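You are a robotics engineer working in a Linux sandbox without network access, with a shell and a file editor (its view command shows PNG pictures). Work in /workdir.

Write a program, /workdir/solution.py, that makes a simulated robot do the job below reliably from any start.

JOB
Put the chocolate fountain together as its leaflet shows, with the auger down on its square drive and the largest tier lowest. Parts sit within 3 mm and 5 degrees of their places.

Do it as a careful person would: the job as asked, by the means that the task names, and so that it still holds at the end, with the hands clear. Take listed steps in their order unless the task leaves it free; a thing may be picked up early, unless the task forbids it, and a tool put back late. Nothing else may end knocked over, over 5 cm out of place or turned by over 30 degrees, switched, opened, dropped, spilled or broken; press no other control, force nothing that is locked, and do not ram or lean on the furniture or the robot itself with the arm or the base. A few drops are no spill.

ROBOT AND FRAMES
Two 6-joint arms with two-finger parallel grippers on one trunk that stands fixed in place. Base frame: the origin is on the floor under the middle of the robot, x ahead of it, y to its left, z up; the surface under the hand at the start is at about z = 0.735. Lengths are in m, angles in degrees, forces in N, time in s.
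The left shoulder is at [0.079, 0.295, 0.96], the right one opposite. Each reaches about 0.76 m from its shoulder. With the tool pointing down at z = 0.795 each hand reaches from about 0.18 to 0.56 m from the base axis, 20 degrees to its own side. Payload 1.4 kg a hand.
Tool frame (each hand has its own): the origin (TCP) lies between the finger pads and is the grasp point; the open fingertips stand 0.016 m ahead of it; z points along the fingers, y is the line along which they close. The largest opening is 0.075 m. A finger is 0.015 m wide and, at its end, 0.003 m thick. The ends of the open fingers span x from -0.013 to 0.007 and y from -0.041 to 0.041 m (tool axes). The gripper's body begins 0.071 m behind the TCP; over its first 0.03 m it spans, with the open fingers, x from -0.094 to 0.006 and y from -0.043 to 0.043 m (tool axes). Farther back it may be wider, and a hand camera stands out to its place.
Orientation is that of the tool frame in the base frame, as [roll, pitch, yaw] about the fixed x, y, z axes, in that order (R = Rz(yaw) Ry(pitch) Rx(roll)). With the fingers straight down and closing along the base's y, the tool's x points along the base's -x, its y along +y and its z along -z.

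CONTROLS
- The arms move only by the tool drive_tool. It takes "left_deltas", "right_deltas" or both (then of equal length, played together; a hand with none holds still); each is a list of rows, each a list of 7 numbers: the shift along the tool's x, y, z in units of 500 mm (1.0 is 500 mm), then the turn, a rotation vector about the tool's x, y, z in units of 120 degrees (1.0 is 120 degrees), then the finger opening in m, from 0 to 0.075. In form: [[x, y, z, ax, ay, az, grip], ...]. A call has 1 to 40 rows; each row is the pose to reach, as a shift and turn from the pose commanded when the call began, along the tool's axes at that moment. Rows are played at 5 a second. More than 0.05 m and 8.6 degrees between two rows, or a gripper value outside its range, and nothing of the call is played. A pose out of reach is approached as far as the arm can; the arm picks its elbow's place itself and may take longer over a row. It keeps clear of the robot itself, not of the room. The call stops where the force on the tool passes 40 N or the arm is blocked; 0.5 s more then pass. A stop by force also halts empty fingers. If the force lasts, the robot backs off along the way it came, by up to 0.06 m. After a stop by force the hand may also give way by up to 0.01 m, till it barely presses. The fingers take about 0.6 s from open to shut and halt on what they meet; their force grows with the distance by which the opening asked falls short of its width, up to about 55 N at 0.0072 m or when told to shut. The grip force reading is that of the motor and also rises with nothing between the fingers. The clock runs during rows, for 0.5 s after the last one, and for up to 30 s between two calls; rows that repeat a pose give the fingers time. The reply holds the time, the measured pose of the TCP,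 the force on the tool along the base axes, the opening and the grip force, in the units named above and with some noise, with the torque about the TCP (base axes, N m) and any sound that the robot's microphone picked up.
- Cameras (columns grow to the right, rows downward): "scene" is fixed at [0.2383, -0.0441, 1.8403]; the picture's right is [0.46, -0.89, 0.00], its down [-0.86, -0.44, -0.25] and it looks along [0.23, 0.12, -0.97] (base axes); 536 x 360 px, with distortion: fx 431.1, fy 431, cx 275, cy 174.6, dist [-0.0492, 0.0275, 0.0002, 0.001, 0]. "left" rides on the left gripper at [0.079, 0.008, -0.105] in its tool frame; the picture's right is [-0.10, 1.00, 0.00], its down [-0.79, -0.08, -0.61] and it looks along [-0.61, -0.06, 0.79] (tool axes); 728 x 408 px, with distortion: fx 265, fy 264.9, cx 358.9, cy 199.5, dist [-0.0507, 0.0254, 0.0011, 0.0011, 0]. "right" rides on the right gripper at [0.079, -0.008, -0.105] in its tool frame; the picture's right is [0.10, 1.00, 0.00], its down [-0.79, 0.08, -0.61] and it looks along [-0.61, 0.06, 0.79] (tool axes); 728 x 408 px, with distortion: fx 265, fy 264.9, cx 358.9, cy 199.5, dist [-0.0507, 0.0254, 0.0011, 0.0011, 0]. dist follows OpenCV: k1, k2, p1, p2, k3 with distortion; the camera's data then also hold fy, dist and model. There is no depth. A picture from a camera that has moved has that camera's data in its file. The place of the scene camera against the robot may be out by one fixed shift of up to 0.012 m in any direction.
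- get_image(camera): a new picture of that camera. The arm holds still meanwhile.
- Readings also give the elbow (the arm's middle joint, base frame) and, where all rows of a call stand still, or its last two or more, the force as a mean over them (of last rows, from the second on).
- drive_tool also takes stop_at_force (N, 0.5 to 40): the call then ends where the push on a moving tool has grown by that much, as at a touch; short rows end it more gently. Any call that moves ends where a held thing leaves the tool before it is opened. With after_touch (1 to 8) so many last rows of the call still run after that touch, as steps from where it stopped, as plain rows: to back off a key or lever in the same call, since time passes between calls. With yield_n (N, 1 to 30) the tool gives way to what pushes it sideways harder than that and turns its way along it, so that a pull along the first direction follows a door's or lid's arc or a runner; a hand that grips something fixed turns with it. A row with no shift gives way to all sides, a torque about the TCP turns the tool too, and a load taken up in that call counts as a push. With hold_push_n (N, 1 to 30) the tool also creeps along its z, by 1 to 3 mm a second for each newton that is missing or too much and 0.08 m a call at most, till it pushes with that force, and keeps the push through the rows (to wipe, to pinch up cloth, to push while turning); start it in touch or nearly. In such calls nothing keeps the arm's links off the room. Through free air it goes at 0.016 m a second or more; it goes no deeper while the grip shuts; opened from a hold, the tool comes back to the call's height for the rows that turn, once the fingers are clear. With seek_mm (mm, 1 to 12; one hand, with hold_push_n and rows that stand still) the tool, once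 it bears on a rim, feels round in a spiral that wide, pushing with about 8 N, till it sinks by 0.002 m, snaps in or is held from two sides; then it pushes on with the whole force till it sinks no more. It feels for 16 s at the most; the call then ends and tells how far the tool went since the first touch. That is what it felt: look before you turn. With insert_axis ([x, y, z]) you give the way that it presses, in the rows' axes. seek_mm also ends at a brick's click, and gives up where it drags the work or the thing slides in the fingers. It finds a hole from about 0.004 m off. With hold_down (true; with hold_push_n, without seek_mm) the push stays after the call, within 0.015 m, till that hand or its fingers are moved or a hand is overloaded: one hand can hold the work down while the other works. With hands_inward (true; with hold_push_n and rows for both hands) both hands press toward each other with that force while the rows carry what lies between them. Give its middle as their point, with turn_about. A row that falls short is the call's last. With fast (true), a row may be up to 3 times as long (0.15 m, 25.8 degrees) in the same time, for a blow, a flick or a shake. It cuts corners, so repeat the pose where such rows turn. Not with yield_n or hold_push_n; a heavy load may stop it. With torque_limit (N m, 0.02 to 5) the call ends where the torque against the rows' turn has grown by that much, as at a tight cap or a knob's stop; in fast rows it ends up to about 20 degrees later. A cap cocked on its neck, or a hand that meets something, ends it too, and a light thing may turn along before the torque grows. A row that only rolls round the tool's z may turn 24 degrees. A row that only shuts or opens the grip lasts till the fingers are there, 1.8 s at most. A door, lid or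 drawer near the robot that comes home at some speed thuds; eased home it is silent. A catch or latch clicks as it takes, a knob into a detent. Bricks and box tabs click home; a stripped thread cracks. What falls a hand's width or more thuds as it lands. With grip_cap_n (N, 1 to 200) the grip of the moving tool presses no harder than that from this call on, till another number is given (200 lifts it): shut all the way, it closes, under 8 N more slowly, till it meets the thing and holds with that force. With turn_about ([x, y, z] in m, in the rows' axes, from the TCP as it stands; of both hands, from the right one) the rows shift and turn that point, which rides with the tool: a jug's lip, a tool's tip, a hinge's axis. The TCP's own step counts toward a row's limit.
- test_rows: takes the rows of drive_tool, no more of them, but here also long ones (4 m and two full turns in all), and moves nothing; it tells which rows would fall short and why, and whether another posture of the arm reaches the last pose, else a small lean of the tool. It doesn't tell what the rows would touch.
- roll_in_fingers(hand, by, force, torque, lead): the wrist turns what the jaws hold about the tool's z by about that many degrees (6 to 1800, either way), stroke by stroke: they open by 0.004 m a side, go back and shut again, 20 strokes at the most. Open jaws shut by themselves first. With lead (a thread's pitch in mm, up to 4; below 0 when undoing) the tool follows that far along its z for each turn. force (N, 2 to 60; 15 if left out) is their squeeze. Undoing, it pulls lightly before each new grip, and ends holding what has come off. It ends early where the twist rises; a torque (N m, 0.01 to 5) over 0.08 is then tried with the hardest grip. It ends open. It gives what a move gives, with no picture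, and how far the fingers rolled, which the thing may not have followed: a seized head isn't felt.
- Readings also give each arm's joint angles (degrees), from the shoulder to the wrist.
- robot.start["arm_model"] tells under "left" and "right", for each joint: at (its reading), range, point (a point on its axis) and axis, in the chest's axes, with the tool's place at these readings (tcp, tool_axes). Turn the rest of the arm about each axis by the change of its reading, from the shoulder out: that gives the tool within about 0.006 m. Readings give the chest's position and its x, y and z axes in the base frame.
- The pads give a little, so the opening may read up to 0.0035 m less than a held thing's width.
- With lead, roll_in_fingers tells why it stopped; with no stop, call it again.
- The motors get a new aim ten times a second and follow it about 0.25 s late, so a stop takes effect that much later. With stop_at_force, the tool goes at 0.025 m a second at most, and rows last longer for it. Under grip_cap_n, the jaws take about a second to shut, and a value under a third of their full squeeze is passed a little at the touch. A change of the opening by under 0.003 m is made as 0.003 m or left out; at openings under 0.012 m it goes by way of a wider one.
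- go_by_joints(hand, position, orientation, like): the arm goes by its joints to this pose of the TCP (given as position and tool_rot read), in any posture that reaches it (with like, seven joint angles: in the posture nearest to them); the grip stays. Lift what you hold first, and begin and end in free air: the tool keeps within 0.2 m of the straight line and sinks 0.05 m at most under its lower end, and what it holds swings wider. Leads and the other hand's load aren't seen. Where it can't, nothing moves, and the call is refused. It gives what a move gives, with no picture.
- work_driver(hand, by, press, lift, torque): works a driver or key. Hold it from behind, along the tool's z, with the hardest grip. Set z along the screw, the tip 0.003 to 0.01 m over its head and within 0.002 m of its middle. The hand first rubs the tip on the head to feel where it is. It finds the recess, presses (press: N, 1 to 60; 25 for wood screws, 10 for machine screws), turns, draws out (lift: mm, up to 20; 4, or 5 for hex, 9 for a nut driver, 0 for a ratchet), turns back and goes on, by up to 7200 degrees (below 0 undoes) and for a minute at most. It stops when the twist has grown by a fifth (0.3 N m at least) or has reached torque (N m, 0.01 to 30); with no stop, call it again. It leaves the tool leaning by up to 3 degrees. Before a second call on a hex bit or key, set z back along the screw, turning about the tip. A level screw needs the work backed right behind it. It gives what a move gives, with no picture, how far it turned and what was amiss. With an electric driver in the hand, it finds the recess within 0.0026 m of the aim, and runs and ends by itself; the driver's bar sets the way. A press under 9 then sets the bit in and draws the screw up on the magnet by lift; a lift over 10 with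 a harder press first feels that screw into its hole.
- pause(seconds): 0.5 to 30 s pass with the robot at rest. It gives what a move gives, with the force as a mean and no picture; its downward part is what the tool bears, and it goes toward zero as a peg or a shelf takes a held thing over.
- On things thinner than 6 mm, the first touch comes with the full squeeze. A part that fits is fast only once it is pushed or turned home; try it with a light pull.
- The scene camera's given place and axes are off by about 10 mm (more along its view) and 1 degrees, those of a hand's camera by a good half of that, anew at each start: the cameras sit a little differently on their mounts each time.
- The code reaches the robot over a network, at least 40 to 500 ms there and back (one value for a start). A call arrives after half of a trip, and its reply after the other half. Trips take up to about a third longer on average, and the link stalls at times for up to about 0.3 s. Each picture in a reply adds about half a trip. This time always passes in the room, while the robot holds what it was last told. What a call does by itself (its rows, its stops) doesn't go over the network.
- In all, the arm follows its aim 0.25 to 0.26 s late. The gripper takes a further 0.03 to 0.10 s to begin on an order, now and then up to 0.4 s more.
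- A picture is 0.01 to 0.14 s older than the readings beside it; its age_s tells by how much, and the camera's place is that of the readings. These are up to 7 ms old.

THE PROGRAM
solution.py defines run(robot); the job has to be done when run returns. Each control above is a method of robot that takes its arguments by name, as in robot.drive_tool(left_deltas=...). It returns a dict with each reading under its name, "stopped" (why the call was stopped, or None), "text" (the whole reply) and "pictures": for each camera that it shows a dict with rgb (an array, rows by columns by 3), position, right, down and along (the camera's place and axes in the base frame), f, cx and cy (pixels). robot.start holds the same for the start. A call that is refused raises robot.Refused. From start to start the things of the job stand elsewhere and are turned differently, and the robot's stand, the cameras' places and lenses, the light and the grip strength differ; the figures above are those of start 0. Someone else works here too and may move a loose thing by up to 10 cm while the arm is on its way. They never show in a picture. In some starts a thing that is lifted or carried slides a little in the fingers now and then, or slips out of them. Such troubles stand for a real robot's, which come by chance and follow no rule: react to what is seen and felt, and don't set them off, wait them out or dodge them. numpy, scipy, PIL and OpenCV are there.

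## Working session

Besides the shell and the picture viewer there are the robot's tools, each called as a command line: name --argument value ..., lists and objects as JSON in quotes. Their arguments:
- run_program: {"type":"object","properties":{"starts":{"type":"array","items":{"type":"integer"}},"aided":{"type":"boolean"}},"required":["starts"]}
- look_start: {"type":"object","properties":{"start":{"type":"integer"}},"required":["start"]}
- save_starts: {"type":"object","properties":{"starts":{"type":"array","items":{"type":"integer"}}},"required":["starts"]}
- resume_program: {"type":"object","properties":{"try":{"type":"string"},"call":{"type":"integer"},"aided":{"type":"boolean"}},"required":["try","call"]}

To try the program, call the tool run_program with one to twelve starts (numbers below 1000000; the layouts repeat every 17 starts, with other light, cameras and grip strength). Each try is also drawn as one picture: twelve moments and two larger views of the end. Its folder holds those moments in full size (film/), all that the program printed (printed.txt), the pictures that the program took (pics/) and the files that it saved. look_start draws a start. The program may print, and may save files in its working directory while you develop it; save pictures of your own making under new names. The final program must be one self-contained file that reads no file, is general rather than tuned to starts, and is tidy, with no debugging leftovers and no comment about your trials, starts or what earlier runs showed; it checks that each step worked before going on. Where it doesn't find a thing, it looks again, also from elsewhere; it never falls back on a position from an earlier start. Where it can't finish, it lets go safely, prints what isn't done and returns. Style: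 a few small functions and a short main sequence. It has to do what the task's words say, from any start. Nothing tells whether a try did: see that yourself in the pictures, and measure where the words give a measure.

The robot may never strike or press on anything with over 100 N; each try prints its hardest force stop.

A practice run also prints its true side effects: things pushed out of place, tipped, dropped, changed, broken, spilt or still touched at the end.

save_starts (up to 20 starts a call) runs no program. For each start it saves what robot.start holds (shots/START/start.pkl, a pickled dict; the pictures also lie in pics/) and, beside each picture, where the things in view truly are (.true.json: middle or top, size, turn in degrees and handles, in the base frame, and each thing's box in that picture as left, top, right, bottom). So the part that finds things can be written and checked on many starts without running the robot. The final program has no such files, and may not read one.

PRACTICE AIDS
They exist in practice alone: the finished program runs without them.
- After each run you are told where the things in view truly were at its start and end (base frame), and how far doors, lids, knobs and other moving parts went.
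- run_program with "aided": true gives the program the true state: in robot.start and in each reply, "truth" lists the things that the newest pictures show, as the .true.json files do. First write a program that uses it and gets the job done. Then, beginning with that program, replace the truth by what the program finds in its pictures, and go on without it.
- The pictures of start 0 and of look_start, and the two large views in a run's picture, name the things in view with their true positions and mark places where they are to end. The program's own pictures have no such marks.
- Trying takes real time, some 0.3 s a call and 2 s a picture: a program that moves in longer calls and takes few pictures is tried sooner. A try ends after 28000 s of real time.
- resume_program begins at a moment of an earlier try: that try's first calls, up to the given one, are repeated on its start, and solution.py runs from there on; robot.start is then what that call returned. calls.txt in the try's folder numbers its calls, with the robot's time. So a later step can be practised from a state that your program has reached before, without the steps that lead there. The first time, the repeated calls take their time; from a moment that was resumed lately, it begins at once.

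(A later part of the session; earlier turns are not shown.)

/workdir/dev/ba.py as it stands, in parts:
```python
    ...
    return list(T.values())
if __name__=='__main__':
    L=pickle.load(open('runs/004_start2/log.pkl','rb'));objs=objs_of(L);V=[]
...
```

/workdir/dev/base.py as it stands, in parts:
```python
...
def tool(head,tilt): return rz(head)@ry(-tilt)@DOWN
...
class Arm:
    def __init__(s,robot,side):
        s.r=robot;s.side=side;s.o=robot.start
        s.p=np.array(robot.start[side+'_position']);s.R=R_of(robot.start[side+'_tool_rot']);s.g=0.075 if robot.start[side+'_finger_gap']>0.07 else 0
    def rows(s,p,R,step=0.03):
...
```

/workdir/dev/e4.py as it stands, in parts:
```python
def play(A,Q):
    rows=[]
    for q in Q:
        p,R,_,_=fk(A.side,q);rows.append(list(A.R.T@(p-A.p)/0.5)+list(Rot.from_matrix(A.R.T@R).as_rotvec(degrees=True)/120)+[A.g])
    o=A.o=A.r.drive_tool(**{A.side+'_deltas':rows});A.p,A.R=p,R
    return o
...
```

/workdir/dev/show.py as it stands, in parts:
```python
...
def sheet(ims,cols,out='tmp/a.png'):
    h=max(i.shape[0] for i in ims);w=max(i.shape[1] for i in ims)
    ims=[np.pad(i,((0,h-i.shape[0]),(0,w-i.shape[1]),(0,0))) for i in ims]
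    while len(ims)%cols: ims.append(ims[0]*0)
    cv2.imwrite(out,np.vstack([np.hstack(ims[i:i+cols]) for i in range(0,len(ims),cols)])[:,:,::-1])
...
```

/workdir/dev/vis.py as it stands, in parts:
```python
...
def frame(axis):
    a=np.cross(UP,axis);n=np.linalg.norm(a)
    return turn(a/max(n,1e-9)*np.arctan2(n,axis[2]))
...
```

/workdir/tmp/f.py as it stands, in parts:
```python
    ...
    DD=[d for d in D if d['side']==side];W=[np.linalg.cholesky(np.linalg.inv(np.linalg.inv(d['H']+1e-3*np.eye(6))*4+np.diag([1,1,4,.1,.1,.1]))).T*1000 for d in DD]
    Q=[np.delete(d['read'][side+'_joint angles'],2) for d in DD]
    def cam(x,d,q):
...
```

View /workdir/tmp/a.png

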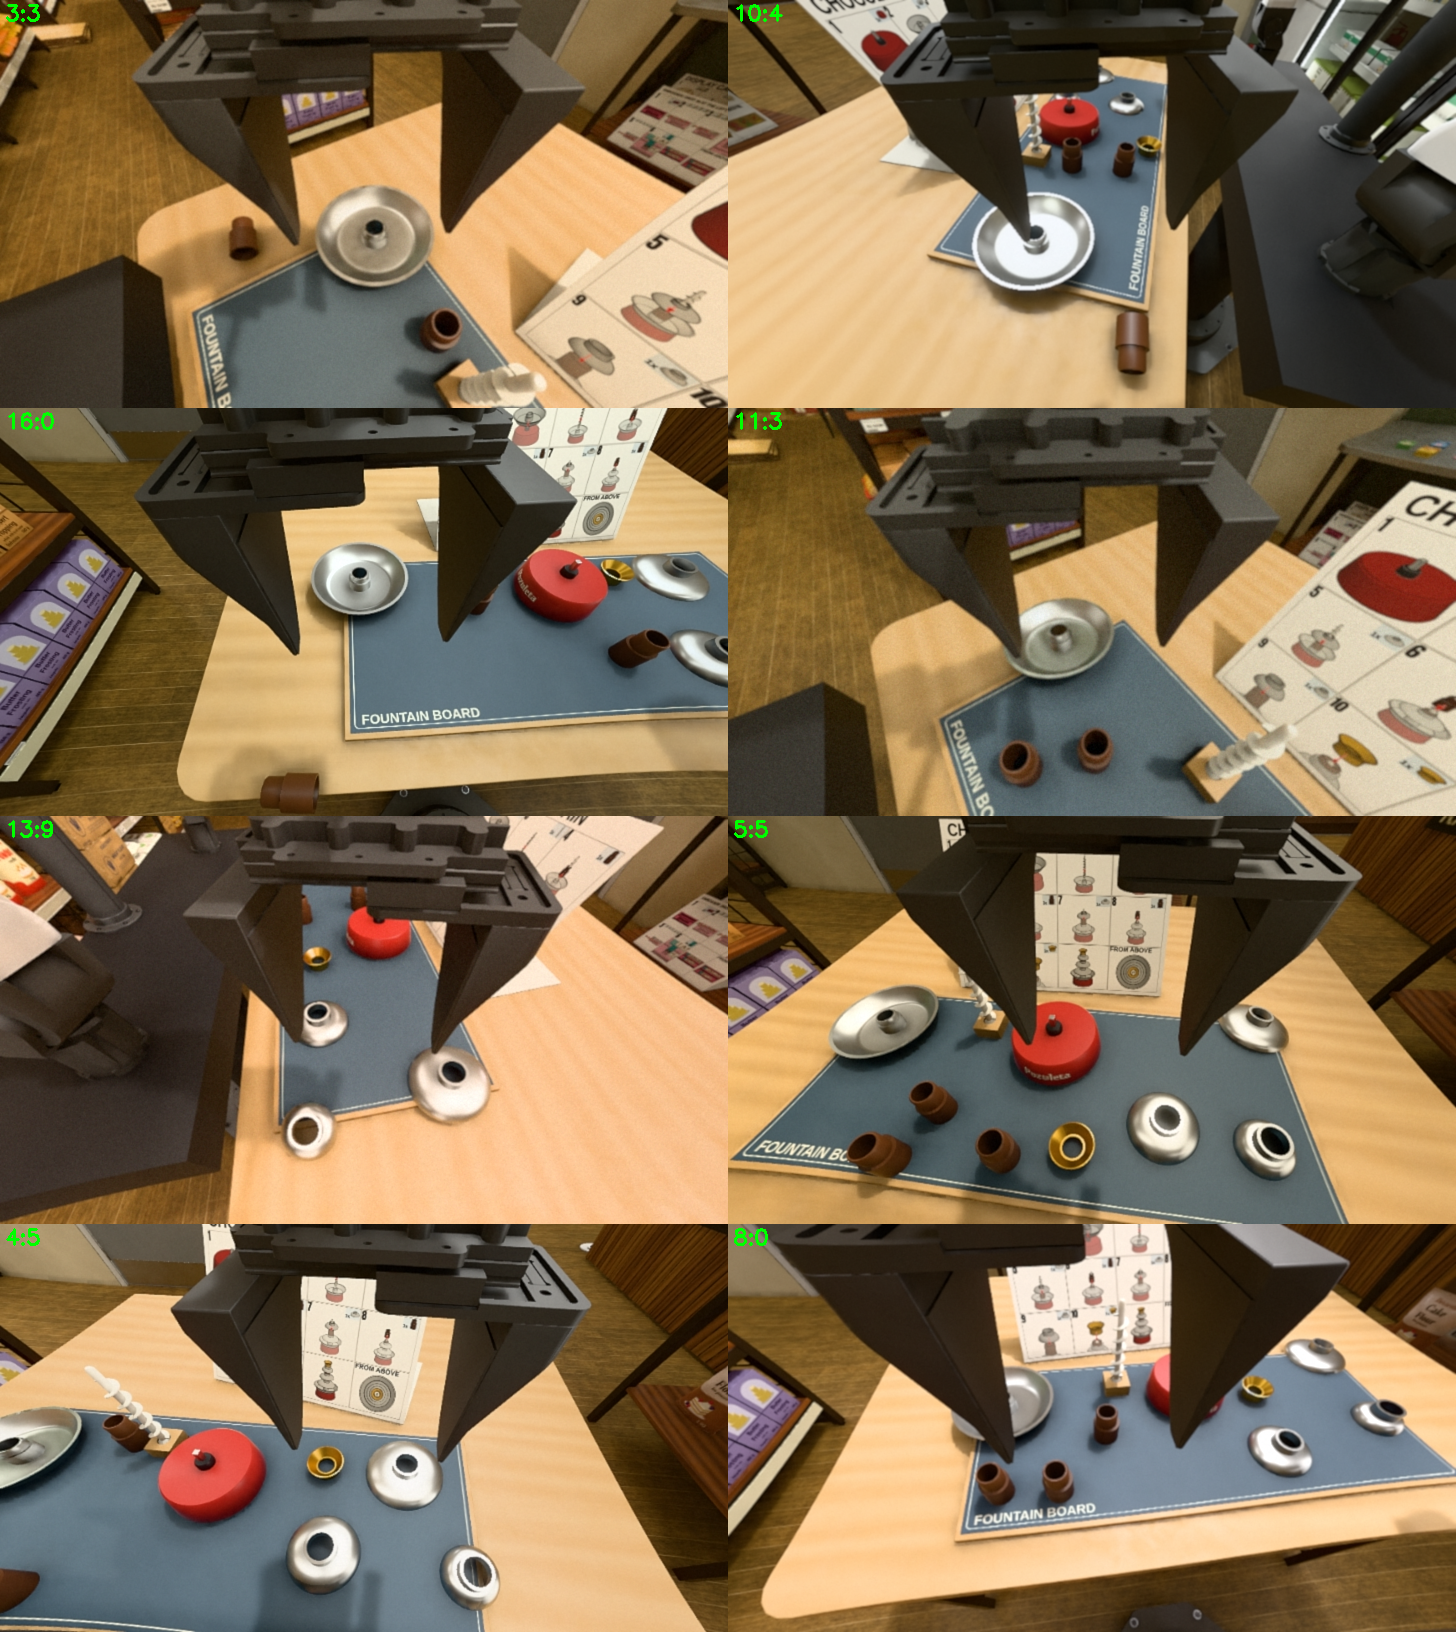

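```bash
cd /workdir; mkdir -p src; cat > src/1_geom.py <<'E'
"""Puts the chocolate fountain together with two arms, guided by the hand cameras.

A Kalman filter holds the errors of both arms and cameras and the poses of all parts. Every
picture updates it by fitting the known outlines to the edges that the picture shows.
"""
from itertools import product

import cv2
import numpy as np
from numpy.linalg import inv, norm
from scipy.linalg import block_diag
from scipy.spatial import ConvexHull
from scipy.spatial.transform import Rotation

MM, DEG = 1e-3, np.pi / 180
UP = np.array([0, 0, 1.0])
TABLE, BOARD = 0.735, 0.747
MAT = np.array([0.1566, 0.3717])
OPEN = 0.075
RANDOM = np.random.default_rng(0)


# ---------------------------------------------------------------- geometry

def pose(shift=(0, 0, 0), turn=(0, 0, 0)):
    T = np.eye(4)
    T[:3, :3], T[:3, 3] = cv2.Rodrigues(np.array(turn, float))[0], shift
    return T


def nudged(T, d):
    return T @ pose(d[:3], d[3:])


def offset(A, B):
    """Shift and rotation vector that lead from pose A to pose B, in the axes of A."""
    T = inv(A) @ B
    return np.concatenate([T[:3, 3], Rotation.from_matrix(T[:3, :3]).as_rotvec()])


def apply(T, points):
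    return points @ T[:3, :3].T + T[:3, 3]


def unit(v):
    return v / (norm(v, axis=-1, keepdims=True) + 1e-12)


def spread(xy, z, tilt, yaw):
    """Standard deviations of a pose, from mm and degrees."""
    return np.array([xy * MM, xy * MM, z * MM, tilt * DEG, tilt * DEG, yaw * DEG])


def ring(radius, angle, height):
    return np.column_stack(np.broadcast_arrays(radius * np.cos(angle), radius * np.sin(angle), height))


def along(line, step):
    """Evenly spaced points on a polyline, each with its direction (rows of six)."""
    run = np.r_[0, np.cumsum(norm(np.diff(line, axis=0), axis=1))]
    at = np.arange(step / 2, run[-1], step)
    i = np.searchsorted(run, at) - 1
    way = unit(line[i + 1] - line[i])
    return np.c_[line[i] + way * (at - run[i])[:, None], way]


class Lines:
    """A shape that is known by some polylines (mm)."""

    def __init__(self, *lines):
        self.lines = [np.array(line) * MM for line in lines]

    def outline(self, eye, step):
        return np.vstack([np.zeros((0, 6))] + [along(line, step) for line in self.lines])


class Turned(Lines):
    """A solid of revolution; its corners are (radius, height, is sharp) in mm, outside first."""

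    def __init__(self, corners, *lines):
        super().__init__(*lines)
        corners = np.array(corners, float)
        self.at, self.sharp = corners[:, :2] * MM, corners[:, 2] > 0
        self.run = np.roll(self.at, -1, 0) - self.at
        self.radius, self.height = self.at.max(0)
        rings = np.vstack([self.at, along(self.at, 0.012)[:, :2]])
        self.cloud = np.vstack([ring(r, np.arange(0, 2 * np.pi, 0.008 / (r + 0.001)), z) for r, z in rings]
                               + [super().outline(None, 0.006)[:, :3]])

    def hides(self, eye, points):
        """Whether the solid cuts the line of sight to each point."""
        ray, (r, z), (dr, dz) = eye - points, self.at.T, self.run.T + 1e-6
        r0, r1 = r + dr / dz * (points[:, 2:] - z), dr / dz * ray[:, 2:]
        a = (ray[:, :2] ** 2).sum(1)[:, None] - r1 * r1 + 1e-15
        b = (ray[:, :2] * points[:, :2]).sum(1)[:, None] - r0 * r1
        disc = b * b - a * ((points[:, :2] ** 2).sum(1)[:, None] - r0 * r0)
        t = (np.multiply.outer([-1, 1], np.sqrt(abs(disc))) - b) / a
        u = (points[:, 2:] + t * ray[:, 2:] - z) / dz
        return ((disc > 0) & (t * norm(ray, axis=1)[:, None] > 1.5 * MM) & (t < 1) & (u >= 0) & (u <= 1)).any((0, 2))

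    def outline(self, eye, step):
        """The rims and silhouettes that are seen from eye."""
        far, bearing = np.hypot(*eye[:2]), np.arctan2(eye[1], eye[0])
        normal = unit(self.run[:, ::-1] * [1, -1])
        level = normal[:, 0] * self.at[:, 0] - normal[:, 1] * (eye[2] - self.at[:, 1])
        found = [super().outline(eye, step)]
        for i, ((r, z), (dr, dz)) in enumerate(zip(self.at, self.run)):
            t = np.linspace(0, 2 * np.pi, int(2 * np.pi * r / step), endpoint=False)
            before, after = (normal[j, 0] * far * np.cos(t - bearing) > level[j] for j in (i - 1, i))
            t = t[before | after if self.sharp[i] else before != after]
            found.append(np.c_[ring(r, t, z), ring(1, t + np.pi / 2, 0)])
            if abs(level[i]) < abs(normal[i, 0] * far):
                for t in bearing + np.array([-1, 1]) * np.arccos(level[i] / (normal[i, 0] * far)):
                    found.append(along(ring(np.array([r, r + dr]), t, [z, z + dz]), step))
        found = np.vstack(found)
        return found[~self.hides(eye, found[:, :3])]


class Convex:
    """The convex hull of some corners (mm)."""

    def __init__(self, corners):
        self.corners = np.array(list(corners)) * MM
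        hull = ConvexHull(self.corners)
        self.planes = np.unique(hull.equations.round(5), axis=0)
        self.cloud = np.vstack([self.corners] + [along(self.corners[s], 0.04)[:, :3] for s in hull.simplices])

    def heights(self, points):
        return points @ self.planes[:, :3].T + self.planes[:, 3]

    def hides(self, eye, points):
        start, end = self.heights(eye) - 1.5 * MM, self.heights(points) - 1.5 * MM
        t = start / (start - end + 1e-12)
        return np.where(start > end, t, 0).max(1, initial=0) < np.where(start < end, t, 1).min(1, initial=1)


def box(*spans):
    return Convex(product(*spans))


def tier(r):
    d = r - 22
    return Turned([(r - 2, 0, 0), (r, 0.5, 1), (r - 0.12 * d, 8.5, 0), (r - 0.3 * d, 13.2, 0), (r - 0.6 * d, 16.6, 0),
                   (21, 18.5, 1), (21, 32, 1), (16.7, 32, 1), (16.7, 18.2, 1), (r - 0.4 * d, 11, 0)])


SQUARE = np.array([(1, 1, 1), (-1, 1, 1), (-1, -1, 1), (1, -1, 1), (1, 1, 1)])
BASE = Turned([(0, 0, 0), (69, 0, 0), (71.6, 7.5, 0), (65.8, 47.2, 0), (63, 50, 0), (12.4, 50, 1), (12.4, 58.2, 0),
               (10.4, 62, 0), (0, 62, 0)])
BASIN = Turned([(12.7, 0, 1), (59.5, 0, 0), (86.4, 27.9, 1), (80.8, 27.5, 1), (55, 3, 0), (20, 3, 1), (20, 22, 1),
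                (16.3, 22, 0), (16.3, 27.5, 0), (12.7, 32, 1)])
AUGER = Turned([(0, 0, 0), (10, 0, 1), (10, 22, 1), (5, 22, 0), (5, 171, 0), (4, 172, 0), (0, 172, 0)])
TUBE = Turned([(16.8, 0, 1), (20.2, 0, 1), (20.2, 36, 1), (16.2, 36, 1), (16.2, 56.6, 0), (12.9, 60, 1),
               (12.9, 10, 1), (16.8, 10, 0)])
CROWN = Turned([(16.8, 0, 1), (20.1, 0, 1), (20.1, 14, 0), (27.7, 23.6, 1), (26.3, 24.5, 1), (16.1, 12.8, 1),
                (13.1, 12.8, 1), (13.1, 10, 1), (16.8, 10, 0)])
LARGE, MEDIUM, SMALL = tier(62), tier(50), tier(38.1)
MAT_EDGE = Lines(SQUARE * np.r_[MAT / MM, 0])
FINGER_EDGE = np.array([(-33.3, 0.8, -17.9), (-7.1, 0, 13.9), (4.8, 0.1, 14.9), (5.5, 2.6, 14.6), (5.2, 7.5, -11.8),
                        (5.4, 18.7, -39.3)])
OPEN_FINGERS = Lines(*((FINGER_EDGE + (0, 37.5, 0)) * (1, side, 1) for side in (1, -1)))


E
cat > src/2_belief.py <<'E'
# ---------------------------------------------------------------- what is known

class Belief:
    """Kalman filter over the small errors of all frames."""

    def __init__(self):
        self.x, self.P = np.zeros(0), np.zeros((0, 0))

    def add(self, sd):
        self.x, self.P = np.r_[self.x, 0 * sd], block_diag(self.P, np.diag(sd ** 2))
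        return np.arange(len(self.x) - len(sd), len(self.x))

    def blur(self, states, sd, keep=1.0):
        keep = np.broadcast_to(keep, len(states))
        self.x[states] *= keep
        self.P[states] *= keep[:, None]
        self.P[:, states] *= keep
        self.P[states, states] += sd ** 2

    def between(self, a, b):
        """The pose of frame b in frame a, and its derivative by the states."""
        T, H = inv(a.at()) @ b.at(), np.zeros((6, len(self.x)))
        for i in a.depends() ^ b.depends():
            self.x[i] += 1e-6
            D = inv(a.at() @ T) @ b.at()
            self.x[i] -= 1e-6
            H[:, i] = D[[0, 1, 2, 2, 0, 1], [3, 3, 3, 1, 2, 0]] / 1e-6
        return T, H

    def learn(self, a, b, seen, info, pull):
        """Takes in that b was seen from a at a pose, with the fit's curvature and slope there."""
        before = self.x.copy()
        for _ in range(4):
            T, H = self.between(a, b)
            gain = self.P @ H.T @ inv(np.eye(6) + info @ H @ self.P @ H.T)
            step = before + gain @ (info @ (offset(T, seen) + H @ (self.x - before)) + pull) - self.x
            self.x += step
            if abs(step).max() < 0.01:
                break
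        self.P -= gain @ info @ H @ self.P
        self.P = (self.P + self.P.T) / 2


class Frame:
    """A pose in a parent frame (None for the room), with six states for its error."""

    def __init__(self, belief, parent, local, sd):
        self.belief, self.parent, self.local, self.states = belief, parent, local, belief.add(sd)

    def at(self):
        T = nudged(self.local, self.belief.x[self.states])
        return self.parent.at() @ T if self.parent else T

    def depends(self):
        return set(self.states) | (self.parent.depends() if self.parent else set())

    def put(self, parent, T, sd):
        self.parent, self.local = parent, inv(parent.at()) @ T if parent else T
        self.belief.blur(self.states, sd, 0.0)


class Part(Frame):
    def __init__(self, belief, name, shape, colour):
        super().__init__(belief, None, pose(), np.zeros(6))
        self.name, self.shape, self.colour = name, shape, colour
        self.known = self.placed = False


LINKS = np.array([(0, 0, 0), (20, 0, 0), (0, 0, 264), (-60, 0, 245), (0, 0, 74), (0, 0, 166.1), (44.2, 0, 0)]) * MM
LIMITS = np.array([(-148, 173), (-88, 118), (26, 175), (-88, 88), (2, 178), (-118, 118)]) * DEG
MOUNTS = {"left": pose((0.0785, 0.0078, -0.1048), (-0.4965, -0.5473, 1.6018)),
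          "right": pose((0.0793, -0.0081, -0.1045), (-0.5336, -0.4836, 1.4155))}
FINGER = [np.array([(-7, 0, 14), (-7, 2.6, 14), (5.5, 0, 15), (5.5, 2.6, 15),
                    (-30, 0, -14), (-30, 8, -14), (5.5, 0, -14), (5.5, 8, -14)]),
          np.array([(-30, 0, -14), (-30, 8, -14), (5.5, 0, -14), (5.5, 8, -14), (5.5, 19, -39), (5.5, 24, -62),
                    (-88, 0, -66), (-88, 24, -66), *product((-90, 5.5), (0, 24), (-74,))])]
FINGERS = [(side, Convex(piece * (1, side, 1))) for piece in FINGER for side in (1, -1)]
LIMBS = [(6, box((-94, 6), (-43, 43), (-100, -71))), (4, box((-33, 33), (-33, 33), (-33, 66))),
         (3, box((-95, 32), (-42, 42), (-32, 104))), (2, box((-90, 10), (-38, 38), (-35, 245))),
         (1, box((-45, 45), (-50, 50), (0, 300)))]
CAMERA = box((-14, 14), (-14, 14), (-27, -2))


class Arm:
    """An arm's true pose: its joint readings plus learnt offsets, sag and play."""

    def __init__(self, belief, side):
        self.belief, self.side, self.sign = belief, side, 1 if side == "left" else -1
        self.axes = np.array([(0, 0, -self.sign), *[(0, 1, 0)] * 3, (-self.sign, 0, 0), (0, 0, -self.sign), (0, 0, 0)])
        self.root = Frame(belief, None, pose((0.06, 0.3 * self.sign, 0.96)), spread(12, 12, 1, 1))
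        self.offsets = belief.add(np.array([1, 1, 1, 4, 4, 4]) * DEG)
        self.sag = belief.add(np.array([0, 2, 2, 5, 7, 7]) * DEG)
        self.play = belief.add(np.zeros(6))
        self.camera = Frame(belief, self, MOUNTS[side], spread(7, 7, 0.4, 0.4))
        self.q, self.gap, self.held = np.zeros(6), OPEN, None

    def read(self, reply):
        q = np.delete(reply[self.side + "_joint angles"], 2) * DEG
        moved = np.maximum(abs(q - self.q) / DEG - 0.11, 0)
        keep = np.exp(-moved / [0.4, 20, 20, 20, 20, 20] - moved.max() / 60 - 0.03)
        self.belief.blur(self.play, np.sqrt(1 - keep ** 2) * [0.12, 0.08, 0.08, 0.2, 0.2, 0.2] * DEG, keep)
        self.q, self.gap, self.lever = q, reply[self.side + "_finger_gap"], self.levers(q)

    def chain(self, q, root):
        """The frames of the six joints and the tool."""
        frames = [root]
        for link, axis, angle in zip(LINKS, self.axes, [*q[:4], q[4] - np.pi / 2, q[5], 0]):
            frames.append(frames[-1] @ pose(link, axis * angle))
        return frames[1:]

    def levers(self, q):
        """The lever of the hand's weight about each joint."""
        frames = self.chain(q, pose())
        weight = apply(frames[6], np.array([-0.035, 0, -0.09]))
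        return np.array([F[:3, :3] @ axis @ np.cross(UP, weight - F[:3, 3]) for F, axis in zip(frames, self.axes[:6])])

    def error(self, lever):
        x = self.belief.x
        return x[self.offsets] + x[self.play] + x[self.sag] * lever

    def joints(self):
        return self.q + self.error(self.lever)

    def at(self):
        return self.chain(self.joints(), self.root.at())[6]

    def depends(self):
        return {*self.offsets, *self.sag, *self.play, *self.root.states}

    def solve(self, T):
        """True joint angles that put the tool at T, or None."""
        T = inv(self.root.at()) @ T
        wrist, x, z = apply(T, -LINKS[5] - LINKS[6]), T[:3, 0], T[:3, 2]
        out = unit(wrist * (1, 1, 0))
        pitch = np.arctan2(z @ out, z[2]) % (2 * np.pi)
        r, h = wrist @ out - 0.02 - 0.074 * np.sin(pitch), wrist[2] - 0.074 * np.cos(pitch)
        upper, fore = norm(LINKS[2:4], axis=1)
        bend = np.arccos(np.clip((r * r + h * h - upper ** 2 - fore ** 2) / (2 * upper * fore), -1, 1))
        shoulder = np.arctan2(r, h) - np.arctan2(fore * np.sin(bend), upper + fore * np.cos(bend))
        elbow = bend + np.arctan2(60, 245)
        flat = np.cos(pitch) * out - np.sin(pitch) * UP
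        q = np.array([-self.sign * np.arctan2(out[1], out[0]), shoulder, elbow, pitch - shoulder - elbow,
                      np.pi / 2 + self.sign * np.arcsin(np.clip(z[1] * out[0] - z[0] * out[1], -1, 1)),
                      -self.sign * np.arctan2(-flat @ T[:3, 1], flat @ x)])
        return q if self.room(q) > 2 * DEG else None

    def room(self, q):
        """How far the nearest joint is from its limit."""
        q = q - self.belief.x[self.offsets]
        return min((q - LIMITS[:, 0]).min(), (LIMITS[:, 1] - q).min())

    def bodies(self, q, gap):
        """(pose, shape) of the fingertips, the rest of the fingers, the camera and the limbs."""
        frames = self.chain(q, self.root.at())
        return ([(frames[6] @ pose((0, side * gap / 2, 0)), shape) for side, shape in FINGERS]
                + [(frames[6] @ self.camera.local, CAMERA)] + [(frames[i], shape) for i, shape in LIMBS])


E
cat > src/3_vision.py <<'E'
# ---------------------------------------------------------------- seeing

# Colours as log(red / green) and log(blue / green), each with its tolerance, and a range of brightness.
COLOURS = {"blue": (-0.2, 0.17, 0.08, 0.17, 40, 190), "red": (1.3, 0.5, -0.05, 0.3, 30, 190),
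           "brown": (0.65, 0.22, -0.5, 0.35, 10, 120), "gold": (0.28, 0.17, -1.3, 0.45, 30, 230),
           "steel": (0.06, 0.09, -0.1, 0.13, 105, 256)}


class View:
    """A picture of a hand camera, prepared for finding edges and colours."""

    def __init__(self, arm, picture, reply):
        self.arm, self.reply, self.T = arm, reply, arm.camera.at()
        self.focal = np.array([picture["f"], picture.get("fy", picture["f"])])
        self.centre = np.array([picture["cx"], picture["cy"]])
        self.dist = np.array(picture.get("dist", np.zeros(5)))
        self.rgb = cv2.GaussianBlur(np.float32(picture["rgb"]), (0, 0), 0.7)
        self.image = 16 * np.sqrt(self.rgb + 8)
        gx, gy = (cv2.Sobel(self.image, cv2.CV_32F, *order) / 8 for order in ((1, 0), (0, 1)))
        xx, yy, xy = (gx * gx).sum(2), (gy * gy).sum(2), (gx * gy).sum(2)
        edges = np.dstack([xx - yy, 2 * xy]) / (xx + yy + 100)[..., None]
        self.edges = [cv2.GaussianBlur(edges, (0, 0), blur) for blur in (2.5, 0.8)]

    def project(self, points):
        """Pixels of points that are given in the camera's frame."""
        x, y = (points[..., i] / np.maximum(points[..., 2], 1e-4) for i in (0, 1))
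        r, (k1, k2, p1, p2, k3) = np.minimum(x * x + y * y, 3.5), self.dist
        gain = 1 + r * (k1 + r * (k2 + r * k3)) + 2 * (p1 * y + p2 * x)
        return np.stack([x * gain + p2 * r, y * gain + p1 * r], -1) * self.focal + self.centre

    def shows(self, points):
        pixels = self.project(points)
        return (points[:, 2] > 0.03) & (pixels > 3).all(1) & (pixels < np.array(self.rgb.shape[1::-1]) - 4).all(1)

    def normals(self, T, outline):
        pixels = self.project(apply(T, outline[:, :3]))
        way = unit(self.project(apply(T, outline[:, :3] + 1e-4 * outline[:, 3:])) - pixels)
        return pixels, way[:, ::-1] * (-1, 1)

    def likeness(self, colour):
        u, du, v, dv, dark, bright = COLOURS[colour]
        r, g, b = np.log(self.rgb + 4).transpose(2, 0, 1)
        level = self.rgb.mean(2)
        return np.exp(-0.5 * ((r - g - u) / du) ** 4 - 0.5 * ((b - g - v) / dv) ** 4) * (level > dark) * (level < bright)

    def nearest_edges(self, pixels, normals, reach):
        """For each pixel, how far along its normal the best edge lies, and how clear that is (0 to 1)."""
        steps = np.arange(-reach - 1.5, reach + 1.6, 0.5)
        strip = sample_across(self.image, pixels, normals, steps)
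        return strongest(norm(strip[:, 2:] - strip[:, :-2], axis=2), steps[1:-1], reach)

    def mat_edges(self, pixels, normals, reach):
        """The same for the step from the blue mat to the wood around it."""
        width = max(1, int(reach))
        steps = np.arange(-reach - 1 - width / 2, reach + 1.1 + width / 2, 0.5)
        strip = sample_across(self.image, pixels, normals, steps)
        warmth = strip[..., 0] - strip[..., 2]
        if reach > 4:
            warmth = cv2.blur(np.where(warmth < 6, -20.0, 20.0 * (strip[..., 0] > 170)), (width | 1, 1))
        return strongest(np.maximum(warmth[:, 2 * width:] - warmth[:, :-2 * width], 0) if reach <= 4 else
                         np.maximum(warmth[:, width + width // 2:][:, :len(steps) - 2 * width]
                                    - warmth[:, width // 2:][:, :len(steps) - 2 * width] - 22, 0), steps[width:-width], reach)


def sample(image, pixels):
    return cv2.remap(image, np.float32(pixels), None, cv2.INTER_LINEAR)


def sample_across(image, pixels, normals, steps):
    line = pixels[:, None] + steps[:, None] * normals[:, None]
    return sum(sample(image, line + aside * normals[:, None, ::-1] * (1, -1)) for aside in (-1.2, 0, 1.2)) / 3


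def strongest(slope, steps, reach):
    left, mid, right = slope[:, :-2], slope[:, 1:-1], slope[:, 2:]
    score = (mid >= left) * (mid > right) * np.minimum(mid, 40) * np.exp(-0.5 * (steps[1:-1] / (0.6 * reach)) ** 2)
    best = np.arange(len(score)), score.argmax(1)
    a, b, c = left[best], mid[best], right[best]
    fine = np.clip(0.25 * (a - c) / np.minimum(a - 2 * b + c, -1e-6), -0.5, 0.5)
    return steps[1:-1][best[1]] + fine, (score[best] > 0) * np.clip((b - 3) / 8, 0, 1)


def search(sights, cov):
    """Random search for the nudge that lays a thing's outlines, given as (view, pose, outline), on the edges."""
    values, vectors = np.linalg.eigh(cov)
    root = vectors * np.sqrt(abs(values))
    ways = [view.normals(T, outline)[1] for view, T, outline in sights]
    ways = [np.c_[n[:, 0] ** 2 - n[:, 1] ** 2, 2 * n[:, 0] * n[:, 1]] for n in ways]
    draws = RANDOM.normal(size=(700, 6)) * np.linspace(0, 2, 700)[:, None] ** 0.5
    for stage in range(7):
        nudges = draws @ root.T
        turns = Rotation.from_rotvec(-nudges[:, 3:]).as_matrix()
        score = sum((sample(view.edges[stage > 3], view.project(apply(T, outline[:, :3] @ turns + nudges[:, None, :3])))
                     * way).sum((1, 2)) for (view, T, outline), way in zip(sights, ways))
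        score = score / (sum(map(len, ways)) + 5) - 0.003 * (draws ** 2).sum(1)
        best = draws[np.argsort(-score)[:12]]
        draws = np.vstack([best, np.repeat(best, 20, 0) + RANDOM.normal(size=(240, 6)) * 0.5 * 0.68 ** stage])
    return root @ best[0], score.max()


def seen_outline(view, shape, T, blockers, spacing):
    """The outline of a shape at pose T in the camera's frame, without what the blockers hide."""
    outline = shape.outline(inv(T)[:3, 3], spacing * max(norm(T[:3, 3]), 0.1) / view.focal[0])
    outline = outline[view.shows(apply(T, outline[:, :3]))]
    return outline[unhidden(view, apply(view.T @ T, outline[:, :3]), blockers)]


def unhidden(view, points, blockers):
    free = np.ones(len(points), bool)
    for T, shape in blockers:
        back = inv(T)
        free[free] = ~shape.hides(apply(back, view.T[:3, 3]), apply(back, points[free]))
    return free


def fit(view, shape, expected, cov, blockers):
    """Fits a shape's pose to the edges. Gives the matched share of its outline and what Belief.learn takes."""
    outline, nudge = seen_outline(view, shape, expected, blockers, 4), np.zeros(6)
    if len(outline) < 25:
        return None, None
    finder, reaches = (view.mat_edges, (60, 40, 24, 12, 6, 3, 2)) if shape is MAT_EDGE else (view.nearest_edges, (4, 3, 2, 2))
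    J = pixel_slopes(view, expected, outline)
    doubt = np.sqrt(((J @ cov) * J).sum(1).max())
    if shape is not MAT_EDGE and doubt > 2:
        nudge = search([(view, expected, outline[::1 + len(outline) // 100])], cov)[0]
    for reach in [r for r in reaches if r < 5 + 4 * doubt]:
        T = nudged(expected, nudge)
        if reach > 3:
            outline = seen_outline(view, shape, T, blockers, 3)
            if len(outline) < 25:
                return None, None
        miss, clear = finder(*view.normals(T, outline), reach)
        J, step = pixel_slopes(view, T, outline), np.zeros(6)
        for _ in range(5):
            weight = clear / (1 + ((miss - J @ step) / (0.35 * reach)) ** 2) ** 2 * 100 / (len(outline) + 60)
            info, pull = J.T @ (J * weight[:, None]), J.T @ (weight * miss)
            step = np.linalg.solve(np.eye(6) + cov @ info, cov @ pull - nudge)
        nudge = nudge + step
    return np.mean(clear * (abs(miss - J @ step) < 1)), (T, info, pull)


def pixel_slopes(view, T, outline):
    """How each outline pixel moves along its normal when the pose is nudged."""
    points, (pixels, normals) = outline[:, :3], view.normals(T, outline)
    G = np.column_stack([((view.project(apply(T, points + d)) - pixels) * normals).sum(1) for d in 1e-5 * np.eye(3)])
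    return np.c_[G, np.cross(points, G)] / 1e-5


GRID = np.stack(np.meshgrid(np.arange(0.1, 0.85, 0.005), np.arange(-0.75, 0.75, 0.005), indexing="ij"), -1)


def colour_map(views, colour, height):
    """How much each spot of a level plane looks like a colour, over all views that show it."""
    points = np.c_[GRID.reshape(-1, 2), np.full(GRID[..., 0].size, height)]
    total, count = 0, 0.3
    for view in views:
        local = apply(inv(view.T), points)
        pixels = view.project(local).reshape(GRID.shape)
        weight = sample(view.free, pixels / 4) * (view.shows(local) * 0.16 / (local ** 2).sum(1)).reshape(GRID.shape[:2])
        total, count = total + weight * sample(view.likeness(colour), pixels), count + weight
    return total / count


def spots(views, part):
    """The places on the table that show a part's colour best."""
    seen = colour_map(views, part.colour, BOARD + 0.4 * part.shape.height)
    size = min(part.shape.radius, 0.05) / 0.005
    blobs = cv2.GaussianBlur(seen, (0, 0), 0.6 * size) - cv2.GaussianBlur(seen, (0, 0), 1.5 * size)
    peaks = (blobs == cv2.dilate(blobs, np.ones((7, 7)))) & (blobs > 0.04)
    return GRID[peaks][np.argsort(-blobs[peaks])[:8]]


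E
cat > dev/t1.py <<'E'
import sys,pickle,time
exec(''.join(open(f'src/{n}.py').read() for n in('1_geom','2_belief','3_vision')))
sys.path.insert(0,'dev');from show import sheet
np.set_printoptions(precision=2,suppress=True,linewidth=200)
def blockers(arms,view): return [b for a in arms.values() for b in a.bodies(a.joints(),a.gap) if not(a is view.arm and b[1] is CAMERA)]
def draw(view,items,k=1):
    im=cv2.resize(np.uint8(view.rgb),None,fx=k,fy=k,interpolation=cv2.INTER_CUBIC)
    for T,o in items:
        for u in view.project(apply(T,o[:,:3])): cv2.circle(im,tuple(np.round(((u+.5)*k-.5)*16).astype(int)),12,(0,255,0),-1,cv2.LINE_AA,4)
    return np.ascontiguousarray(im[::-1,::-1])
def calib(L):
    B=Belief();arms={s:Arm(B,s) for s in('left','right')};mat=Frame(B,None,pose(),np.zeros(6));V=[]
    for e in L:
        for a in arms.values(): a.read(e['read'])
        v=View(arms[e['side']],e['pic'],e['read']);v.free=np.ones((102,182),np.float32);V.append(v)
    m=cv2.blur(colour_map(V,'blue',BOARD),tuple(int(s) for s in MAT[::-1]*2/0.005),borderType=cv2.BORDER_CONSTANT);m=cv2.GaussianBlur(m,(0,0),6)
    c=GRID.reshape(-1,2)[m.argmax()];mat.put(None,pose([*c,BOARD]),spread(30,0,0,2))
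    P0=B.P.copy()
    for it in range(2):
        B.P=P0.copy();sh=[]
        for v in V:
            for a in arms.values(): a.read(v.reply)
            for fr,shape in((v.arm,OPEN_FINGERS),(mat,MAT_EDGE)):
                v.T=v.arm.camera.at();T,H=B.between(v.arm.camera,fr)
                s,r=fit(v,shape,T,H@B.P@H.T,blockers(arms,v) if fr is mat else [])
                sh.append(s or 0)
                if s and s>0.4:B.learn(v.arm.camera,fr,*r)
            v.T=v.arm.camera.at();v.bl=blockers(arms,v);v.F=inv(v.T)@v.arm.at()
        print(' fing',np.array(sh[::2]),'mat',np.array(sh[1::2]))
    print(c,mat.at()[:3,3]*1000,[t['centre'] for e in L for t in e['truth'] if 'board' in t['name']][0])
    for a in arms.values(): print(' ',B.x[a.offsets]/DEG,B.x[a.camera.states][:3]/MM,B.x[a.root.states][:3]/MM,B.x[a.root.states][3:]/DEG)
    return B,arms,mat,V
if __name__=='__main__':
  for s in sys.argv[1:]:
    t=time.time();B,arms,mat,V=calib(pickle.load(open(f'runs/008_start{s}/log.pkl','rb')));print(s,time.time()-t)
    sheet([draw(v,[(inv(v.T)@mat.at(),seen_outline(v,MAT_EDGE,inv(v.T)@mat.at(),v.bl,4)),(v.F,seen_outline(v,OPEN_FINGERS,v.F,[],4))]) for v in V[0:10:3]],2)
E
export OMP_NUM_THREADS=1 OPENBLAS_NUM_THREADS=1; python3 dev/t1.py 0 3 8
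```

```text
 fing [0.94 1.   0.96 0.96 0.78 0.99 0.95 1.   0.96 0.92] mat [0.65 0.68 0.5  0.53 0.75 0.74 0.79 0.63 0.73 0.74]
 fing [0.95 1.   0.96 0.96 0.78 0.99 0.95 1.   0.96 0.92] mat [0.68 0.68 0.51 0.52 0.74 0.74 0.79 0.63 0.74 0.74]
[0.45 0.09] [474.71  81.02 747.  ] [0.47, 0.082, 0.753]
  [-0.65 -1.27 -0.88 -0.03 -3.17 -2.84] [2.03 4.82 2.61] [2.32 2.75 0.97] [0.11 0.03 0.62]
  [ 0.37 -0.31 -0.24 -3.25  0.6  -3.67] [-1.77 -1.9  -5.3 ] [-6.28 -1.31 -0.06] [ 0.33 -0.63  0.37]
0 2.6957643032073975
 fing [0.99 0.99 0.99 0.99 0.95 1.   0.97 0.97 0.98 0.91] mat [0.1  0.22 0.22 0.56 0.45 0.55 0.64 0.74 0.72 0.39]
 fing [0.99 1.   0.99 0.99 0.95 1.   0.97 0.97 0.97 0.9 ] mat [0.13 0.12 0.15 0.36 0.49 0.6  0.62 0.74 0.65 0.25]
[0.33 0.03] [328.64  34.29 747.  ] [0.325, 0.025, 0.753]
  [-0.73 -0.43 -0.68  0.95  0.4   4.87] [2.44 1.   5.69] [-19.12  11.72  25.02] [-0.32  0.01  0.72]
  [-2.24  0.96 -0.    3.54 -5.96 -2.98] [ -5.17   2.14 -10.82] [ 18.54 -12.4    0.11] [-1.41 -1.29 -2.29]
3 1.7777011394500732
 fing [0.96 0.95 0.99 0.99 0.95 0.98 0.94 1.   1.   0.95] mat [0.83 0.76 0.42 0.68 0.74 0.61 0.74 0.48 0.37 0.82]
 fing [0.96 0.96 0.99 0.99 0.95 0.99 0.94 1.   1.   0.95] mat [0.83 0.76 0.43 0.67 0.74 0.63 0.71 0.48 0.49 0.82]
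[0.47 0.03] [473.3   28.85 747.  ] [0.475, 0.025, 0.753]
  [-0.36  0.26  0.25  0.97 -0.72 -0.7 ] [-0.38 -4.25 19.25] [ 0.47  1.02 -1.62] [-0.31 -1.11  0.32]
  [-0.79  0.76 -1.14 -0.06 -0.19  0.1 ] [ -4.06  -4.29 -10.15] [-1.8  -1.63 26.63] [-0.72  0.89 -0.64]
8 1.6033177375793457
```

```bash
cd /workdir; cat > tmp/c.py <<'E'
import pickle,numpy as np,cv2
np.set_printoptions(precision=2,suppress=True,linewidth=200)
def st(rgb):
    im=cv2.GaussianBlur(np.float32(rgb),(0,0),1.5)+4;l=np.log(im);u=l[...,0]-l[...,1];v=l[...,2]-l[...,1];b=im.mean(2)
    w=(im[...,0]>175)&(u-v>0.3)&(u-v<0.9);m=(u<0.02)&(v>-0.06)&(b>75)&(b<170)&(v-u>-0.03);m[250:]=0
    g=np.zeros_like(w);g[365:,260:460]=1
    return np.concatenate([[np.median(u[k]),np.median(v[k]),np.median(b[k])/100] for k in (w,m,g)])
for s in (0,3,4,5,8,10,11,13,16):
    L=pickle.load(open(f'runs/008_start{s}/log.pkl','rb'))
    for i in (0,3,5,9): print(s,i,st(L[i]['pic']['rgb']))
E
python3 tmp/c.py
```

```text
0 0 [ 0.26 -0.37  1.7  -0.05  0.01  1.16  0.24 -0.41  0.37]
0 3 [ 0.26 -0.29  1.74 -0.05  0.01  1.11  0.17 -0.25  0.51]
0 5 [ 0.21 -0.32  1.88 -0.1   0.03  1.17  0.21 -0.45  0.35]
0 9 [ 0.22 -0.33  1.88 -0.12  0.03  1.1   0.13 -0.23  0.55]
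3 0 [ 0.27 -0.44  1.7  -0.07 -0.02  1.1   0.27 -0.58  0.32]
3 3 [ 0.25 -0.38  1.89 -0.08 -0.02  1.14  0.18 -0.35  0.5 ]
3 5 [ 0.24 -0.38  1.82 -0.11  0.02  1.05  0.24 -0.61  0.28]
3 9 [ 0.25 -0.41  1.95 -0.12  0.02  1.15  0.17 -0.42  0.36]
4 0 [ 0.21 -0.33  1.99 -0.14  0.08  1.27  0.13 -0.22  0.42]
4 3 [ 0.21 -0.32  2.   -0.15  0.08  1.3   0.03 -0.08  0.59]
4 5 [ 0.2  -0.31  1.95 -0.17  0.08  1.18  0.14 -0.24  0.44]
4 9 [ 0.21 -0.34  1.84 -0.16  0.08  1.11  0.04 -0.11  0.58]
5 0 [ 0.2  -0.41  1.81 -0.16  0.05  1.12  0.11 -0.39  0.32]
5 3 [ 0.2  -0.4   1.78 -0.16  0.04  1.04  0.03 -0.19  0.47]
5 5 [ 0.25 -0.47  1.74 -0.12  0.01  1.03  0.23 -0.61  0.27]
5 9 [ 0.24 -0.45  1.86 -0.14  0.02  1.07  0.11 -0.27  0.5 ]
8 0 [ 0.2  -0.31  2.08 -0.12  0.11  1.4   0.27 -0.29  0.38]
8 3 [ 0.2  -0.29  2.04 -0.12  0.11  1.41  0.21 -0.3   0.48]
8 5 [ 0.21 -0.27  2.07 -0.09  0.08  1.38  0.25 -0.27  0.37]
8 9 [ 0.17 -0.28  2.13 -0.11  0.09  1.44  0.12 -0.09  0.62]
10 0 [ 0.18 -0.35  1.81 -0.19  0.11  1.11  0.11 -0.32  0.29]
10 3 [ 0.18 -0.35  1.74 -0.19  0.11  1.06  0.01 -0.1   0.45]
10 5 [ 0.18 -0.35  2.04 -0.18  0.09  1.25  0.1  -0.33  0.35]
10 9 [ 0.19 -0.33  2.01 -0.2   0.09  1.17  0.01 -0.12  0.48]
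11 0 [ 0.22 -0.42  1.8  -0.14  0.03  1.1   0.12 -0.35  0.38]
11 3 [ 0.22 -0.42  1.76 -0.15  0.03  1.06  0.06 -0.21  0.5 ]
11 5 [ 0.25 -0.44  1.9  -0.11 -0.    1.1   0.19 -0.4   0.4 ]
11 9 [ 0.26 -0.46  1.79 -0.13  0.01  1.07  0.1  -0.22  0.6 ]
13 0 [ 0.24 -0.32  1.93 -0.07  0.06  1.31  0.31 -0.47  0.34]
13 3 [ 0.25 -0.34  1.89 -0.09  0.06  1.3   0.19 -0.23  0.55]
13 5 [ 0.21 -0.33  2.04 -0.07  0.04  1.25  0.25 -0.36  0.42]
13 9 [ 0.25 -0.31  2.   -0.08  0.05  1.19  0.16 -0.17  0.61]
16 0 [ 0.18 -0.37  1.8  -0.19  0.08  1.13  0.08 -0.25  0.41]
16 3 [ 0.18 -0.39  1.87 -0.19  0.08  1.13  0.01 -0.12  0.66]
16 5 [ 0.22 -0.43  1.98 -0.12  0.04  1.11  0.18 -0.41  0.35]
16 9 [ 0.22 -0.42  1.99 -0.13  0.04  1.17  0.09 -0.2   0.6 ]
```

```bash
cd /workdir; python3 - <<'E'
s=open('src/3_vision.py').read()
a=s.index('    def nearest_edges');b=s.index('def search(')
s=s[:a]+'''    def nearest_edges(self, pixels, normals, reach, of_mat):
        """For each pixel, how far along its normal the best edge lies, and how clear that is (0 to 1)."""
        steps = np.arange(-reach - 1.5, reach + 1.6, 0.5)
        line = pixels[:, None] + steps[:, None] * normals[:, None]
        strip = sum(sample(self.image, line + aside * normals[:, None, ::-1] * (1, -1)) for aside in (-1.2, 0, 1.2))
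        change = (strip[:, 2:] - strip[:, :-2]) / 3
        slope = (change @ (1, 0, -1) - 3) * sample(self.by_mat, line[:, 1:-1]) if of_mat else norm(change, axis=2)
        left, mid, right, steps = slope[:, :-2], slope[:, 1:-1], slope[:, 2:], steps[2:-2]
        score = (mid >= left) * (mid > right) * np.clip(mid - 2, 0, 40) * np.exp(-0.5 * (steps / (0.6 * reach)) ** 2)
        best = np.arange(len(score)), score.argmax(1)
        a, b, c = left[best], mid[best], right[best]
        fine = np.clip(0.25 * (a - c) / np.minimum(a - 2 * b + c, -1e-6), -0.5, 0.5)
        return steps[best[1]] + fine, (score[best] > 0) * np.clip((b - 3) / 8, 0, 1)


def sample(image, pixels):
    return cv2.remap(image, np.float32(pixels), None, cv2.INTER_LINEAR)


def balanced(rgb):
    """The picture with its colours scaled so that the wooden table looks alike in any light."""
    r, g, b = rgb[::4, ::4].reshape(-1, 3).T + 1
    wood = (r > 1.1 * g) & (r < 1.45 * g) & (g > 1.2 * b) & (g < 1.9 * b) & (r > 0.7 * np.percentile(r, 97))
    return rgb * np.float32((232, 190, 133) / np.median([r[wood], g[wood], b[wood]], 1)) if wood.sum() > 300 else rgb


'''+s[b:]
s=s.replace('self.rgb = cv2.GaussianBlur(np.float32(picture["rgb"]), (0, 0), 0.7)','self.rgb = balanced(cv2.GaussianBlur(np.float32(picture["rgb"]), (0, 0), 0.7))')
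s=s.replace("for blur in (2.5, 0.8)]\n","for blur in (2.5, 0.8)]\n        self.by_mat = np.float32(cv2.blur(self.likeness(\"blue\"), (25, 25)) > 0.04)\n")
s=s.replace('''    finder, reaches = (view.mat_edges, (60, 40, 24, 12, 6, 3, 2)) if shape is MAT_EDGE else (view.nearest_edges, (4, 3, 2, 2))
''','''    reaches = (60, 40, 24, 12, 6, 3, 2) if shape is MAT_EDGE else (4, 3, 2, 2)
''').replace('finder(*view.normals(T, outline), reach)','view.nearest_edges(*view.normals(T, outline), reach, shape is MAT_EDGE)')
s=s.replace('"blue": (-0.2, 0.17, 0.08, 0.17, 40, 190)','"blue": (-0.17, 0.12, 0.08, 0.13, 40, 170)')
open('src/3_vision.py','w').write(s)
E
export OMP_NUM_THREADS=1 OPENBLAS_NUM_THREADS=1; python3 dev/t1.py 0 4 5 8 10 11 13 16 3| sed 's/fing.*mat//'
```

```text
  [0.7  0.62 0.42 0.62 0.56 0.65 0.65 0.54 0.67 0.64]
  [0.69 0.62 0.42 0.62 0.56 0.65 0.65 0.53 0.67 0.65]
[0.45 0.1 ] [478.74  81.78 747.  ] [0.47, 0.082, 0.753]
  [-0.47 -0.64 -0.27 -1.6  -3.06 -2.66] [2.27 4.99 2.64] [-0.12  0.51 -1.44] [ 0.37 -0.28  0.46]
  [ 0.22 -0.34 -0.21 -3.25  0.6  -3.68] [-1.8  -1.93 -5.28] [-4.48  1.6  -0.68] [ 0.35 -0.72  0.21]
0 2.1729087829589844
  [0.84 0.87 0.8  0.65 0.54 0.74 0.69 1.   0.92 0.86]
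  [0.84 0.86 0.82 0.64 0.54 0.76 0.69 1.   0.92 0.86]
[ 0.32 -0.  ] [311.37   5.24 747.  ] [0.318, 0.006, 0.753]
  [-0.45 -0.05  0.33  3.13 -1.96  3.17] [ 2.08  3.08 -5.48] [ 6.63  0.84 -2.77] [ 0.22 -0.91  0.45]
  [ 0.05  0.17  0.04 -0.1  -0.42  0.52] [ 0.48 -0.54 -0.55] [-5.25 -2.48 -0.27] [ 0.04 -1.22  0.05]
4 2.2972984313964844
  [0.61 0.79 0.41 0.47 0.6  0.67 0.57 0.59 0.78 0.65]
  [0.6  0.8  0.42 0.47 0.6  0.67 0.57 0.59 0.78 0.65]
[ 0.36 -0.13] [ 382.35 -126.98  747.  ] [0.375, -0.125, 0.753]
  [ 0.   -0.45 -0.17 -1.52 -0.04 -0.82] [-3.    3.24 -3.27] [ 0.71 -1.44 -1.82] [ 0.04 -1.13 -0.01]
  [ 0.01  0.04 -0.2  -2.32  0.55 -1.99] [ 4.39 -2.32  7.16] [-5.08  0.16 -0.11] [ 0.01 -1.04  0.07]
5 2.136500120162964
  [0.81 0.7  0.39 0.65 0.68 0.66 0.69 0.58 0.8  0.79]
  [0.79 0.7  0.39 0.65 0.68 0.69 0.69 0.58 0.8  0.79]
[0.47 0.03] [470.32  23.62 747.  ] [0.475, 0.025, 0.753]
  [ 0.06  0.34  0.24  1.04 -0.64 -0.52] [-0.33 -4.22 19.24] [ 1.26  1.36 -2.05] [-0.41 -1.32 -0.1 ]
  [ 0.33 -0.39  0.02  0.72  2.08  3.18] [-4.62 -5.05 -9.99] [-2.11 -1.14 -1.73] [ 0.1  -0.52  0.33]
8 3.022475242614746
  [0.86 0.85 0.57 0.7  0.61 0.84 0.8  0.66 0.82 0.79]
  [0.86 0.85 0.57 0.7  0.6  0.84 0.8  0.65 0.82 0.79]
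[ 0.43 -0.03] [410.26 -29.71 747.  ] [0.423, -0.026, 0.753]
  [-0.13  0.43  0.38  3.49 -2.33  3.69] [ 2.74 -2.67  0.42] [ 2.63  4.74 -4.86] [-0.38 -2.01  0.08]
  [-0.08  0.14  0.33  2.75 -1.21 -0.47] [-3.71  1.28 -0.68] [-0.27 -4.79 -5.15] [-0.28 -1.73 -0.06]
10 2.293605089187622
  [0.76 0.74 0.7  0.72 0.61 0.74 0.81 0.85 0.8  0.66]
  [0.76 0.74 0.72 0.72 0.62 0.74 0.81 0.85 0.8  0.67]
[0.36 0.03] [380.85  25.23 747.  ] [0.375, 0.025, 0.753]
  [ 0.18 -0.59 -0.14 -1.65  1.19  1.1 ] [-2.65  4.26 -1.3 ] [-2.02 -0.59 -2.4 ] [-0.   -0.85 -0.19]
  [ 0.2  -0.28 -0.04 -1.39  1.25 -0.46] [ 2.39 -1.84  0.57] [-1.32  1.35 -2.2 ] [ 0.22 -1.26  0.21]
11 2.178060531616211
  [0.8  0.78 0.53 0.64 0.4  0.68 0.66 0.67 0.64 0.58]
  [0.8  0.78 0.53 0.64 0.41 0.68 0.66 0.67 0.64 0.57]
[0.37 0.01] [369.66  -8.99 747.  ] [0.371, -0.008, 0.753]
  [-0.44  0.39  0.19  0.71 -3.17 -2.42] [ 2.66  1.88 11.26] [ 2.4   2.06 -2.33] [-0.13 -1.48  0.39]
  [ 0.05 -0.84 -0.04  0.08  1.26  2.11] [-2.38 -0.95 -7.94] [-3.15  0.18 -2.09] [ 0.01 -0.48  0.06]
13 2.074552536010742
  [0.72 0.73 0.36 0.59 0.86 0.77 0.69 0.63 0.85 0.82]
  [0.71 0.73 0.37 0.59 0.86 0.77 0.69 0.63 0.85 0.82]
[ 0.41 -0.14] [ 421.06 -123.47  747.  ] [0.425, -0.125, 0.753]
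  [-0.4   0.1   0.27  3.16 -1.08  2.06] [0.79 2.78 3.17] [ 7.76  1.45 -3.91] [-0.33 -1.27  0.39]
  [-0.04  0.5  -0.08 -1.31 -1.98 -0.64] [-2.86 -2.09 -2.44] [-9.53 -4.1  -0.3 ] [ 0.01 -1.5  -0.02]
16 2.1289501190185547
  [0.49 0.77 0.49 0.6  0.62 0.7  0.94 0.83 0.75 0.84]
  [0.49 0.77 0.48 0.6  0.62 0.7  0.94 0.83 0.74 0.84]
[0.33 0.03] [310.84  22.67 747.  ] [0.325, 0.025, 0.753]
  [-0.14  0.16  0.22  1.39 -0.71  4.6 ] [2.45 0.59 5.71] [-4.6   2.16  1.58] [ 0.24 -0.68  0.12]
  [-0.4   0.06  0.49  5.23 -0.96  2.02] [ -6.31   1.33 -10.69] [ 6.87 -0.99 -1.7 ] [-0.29 -1.03 -0.39]
3 2.2798802852630615
```

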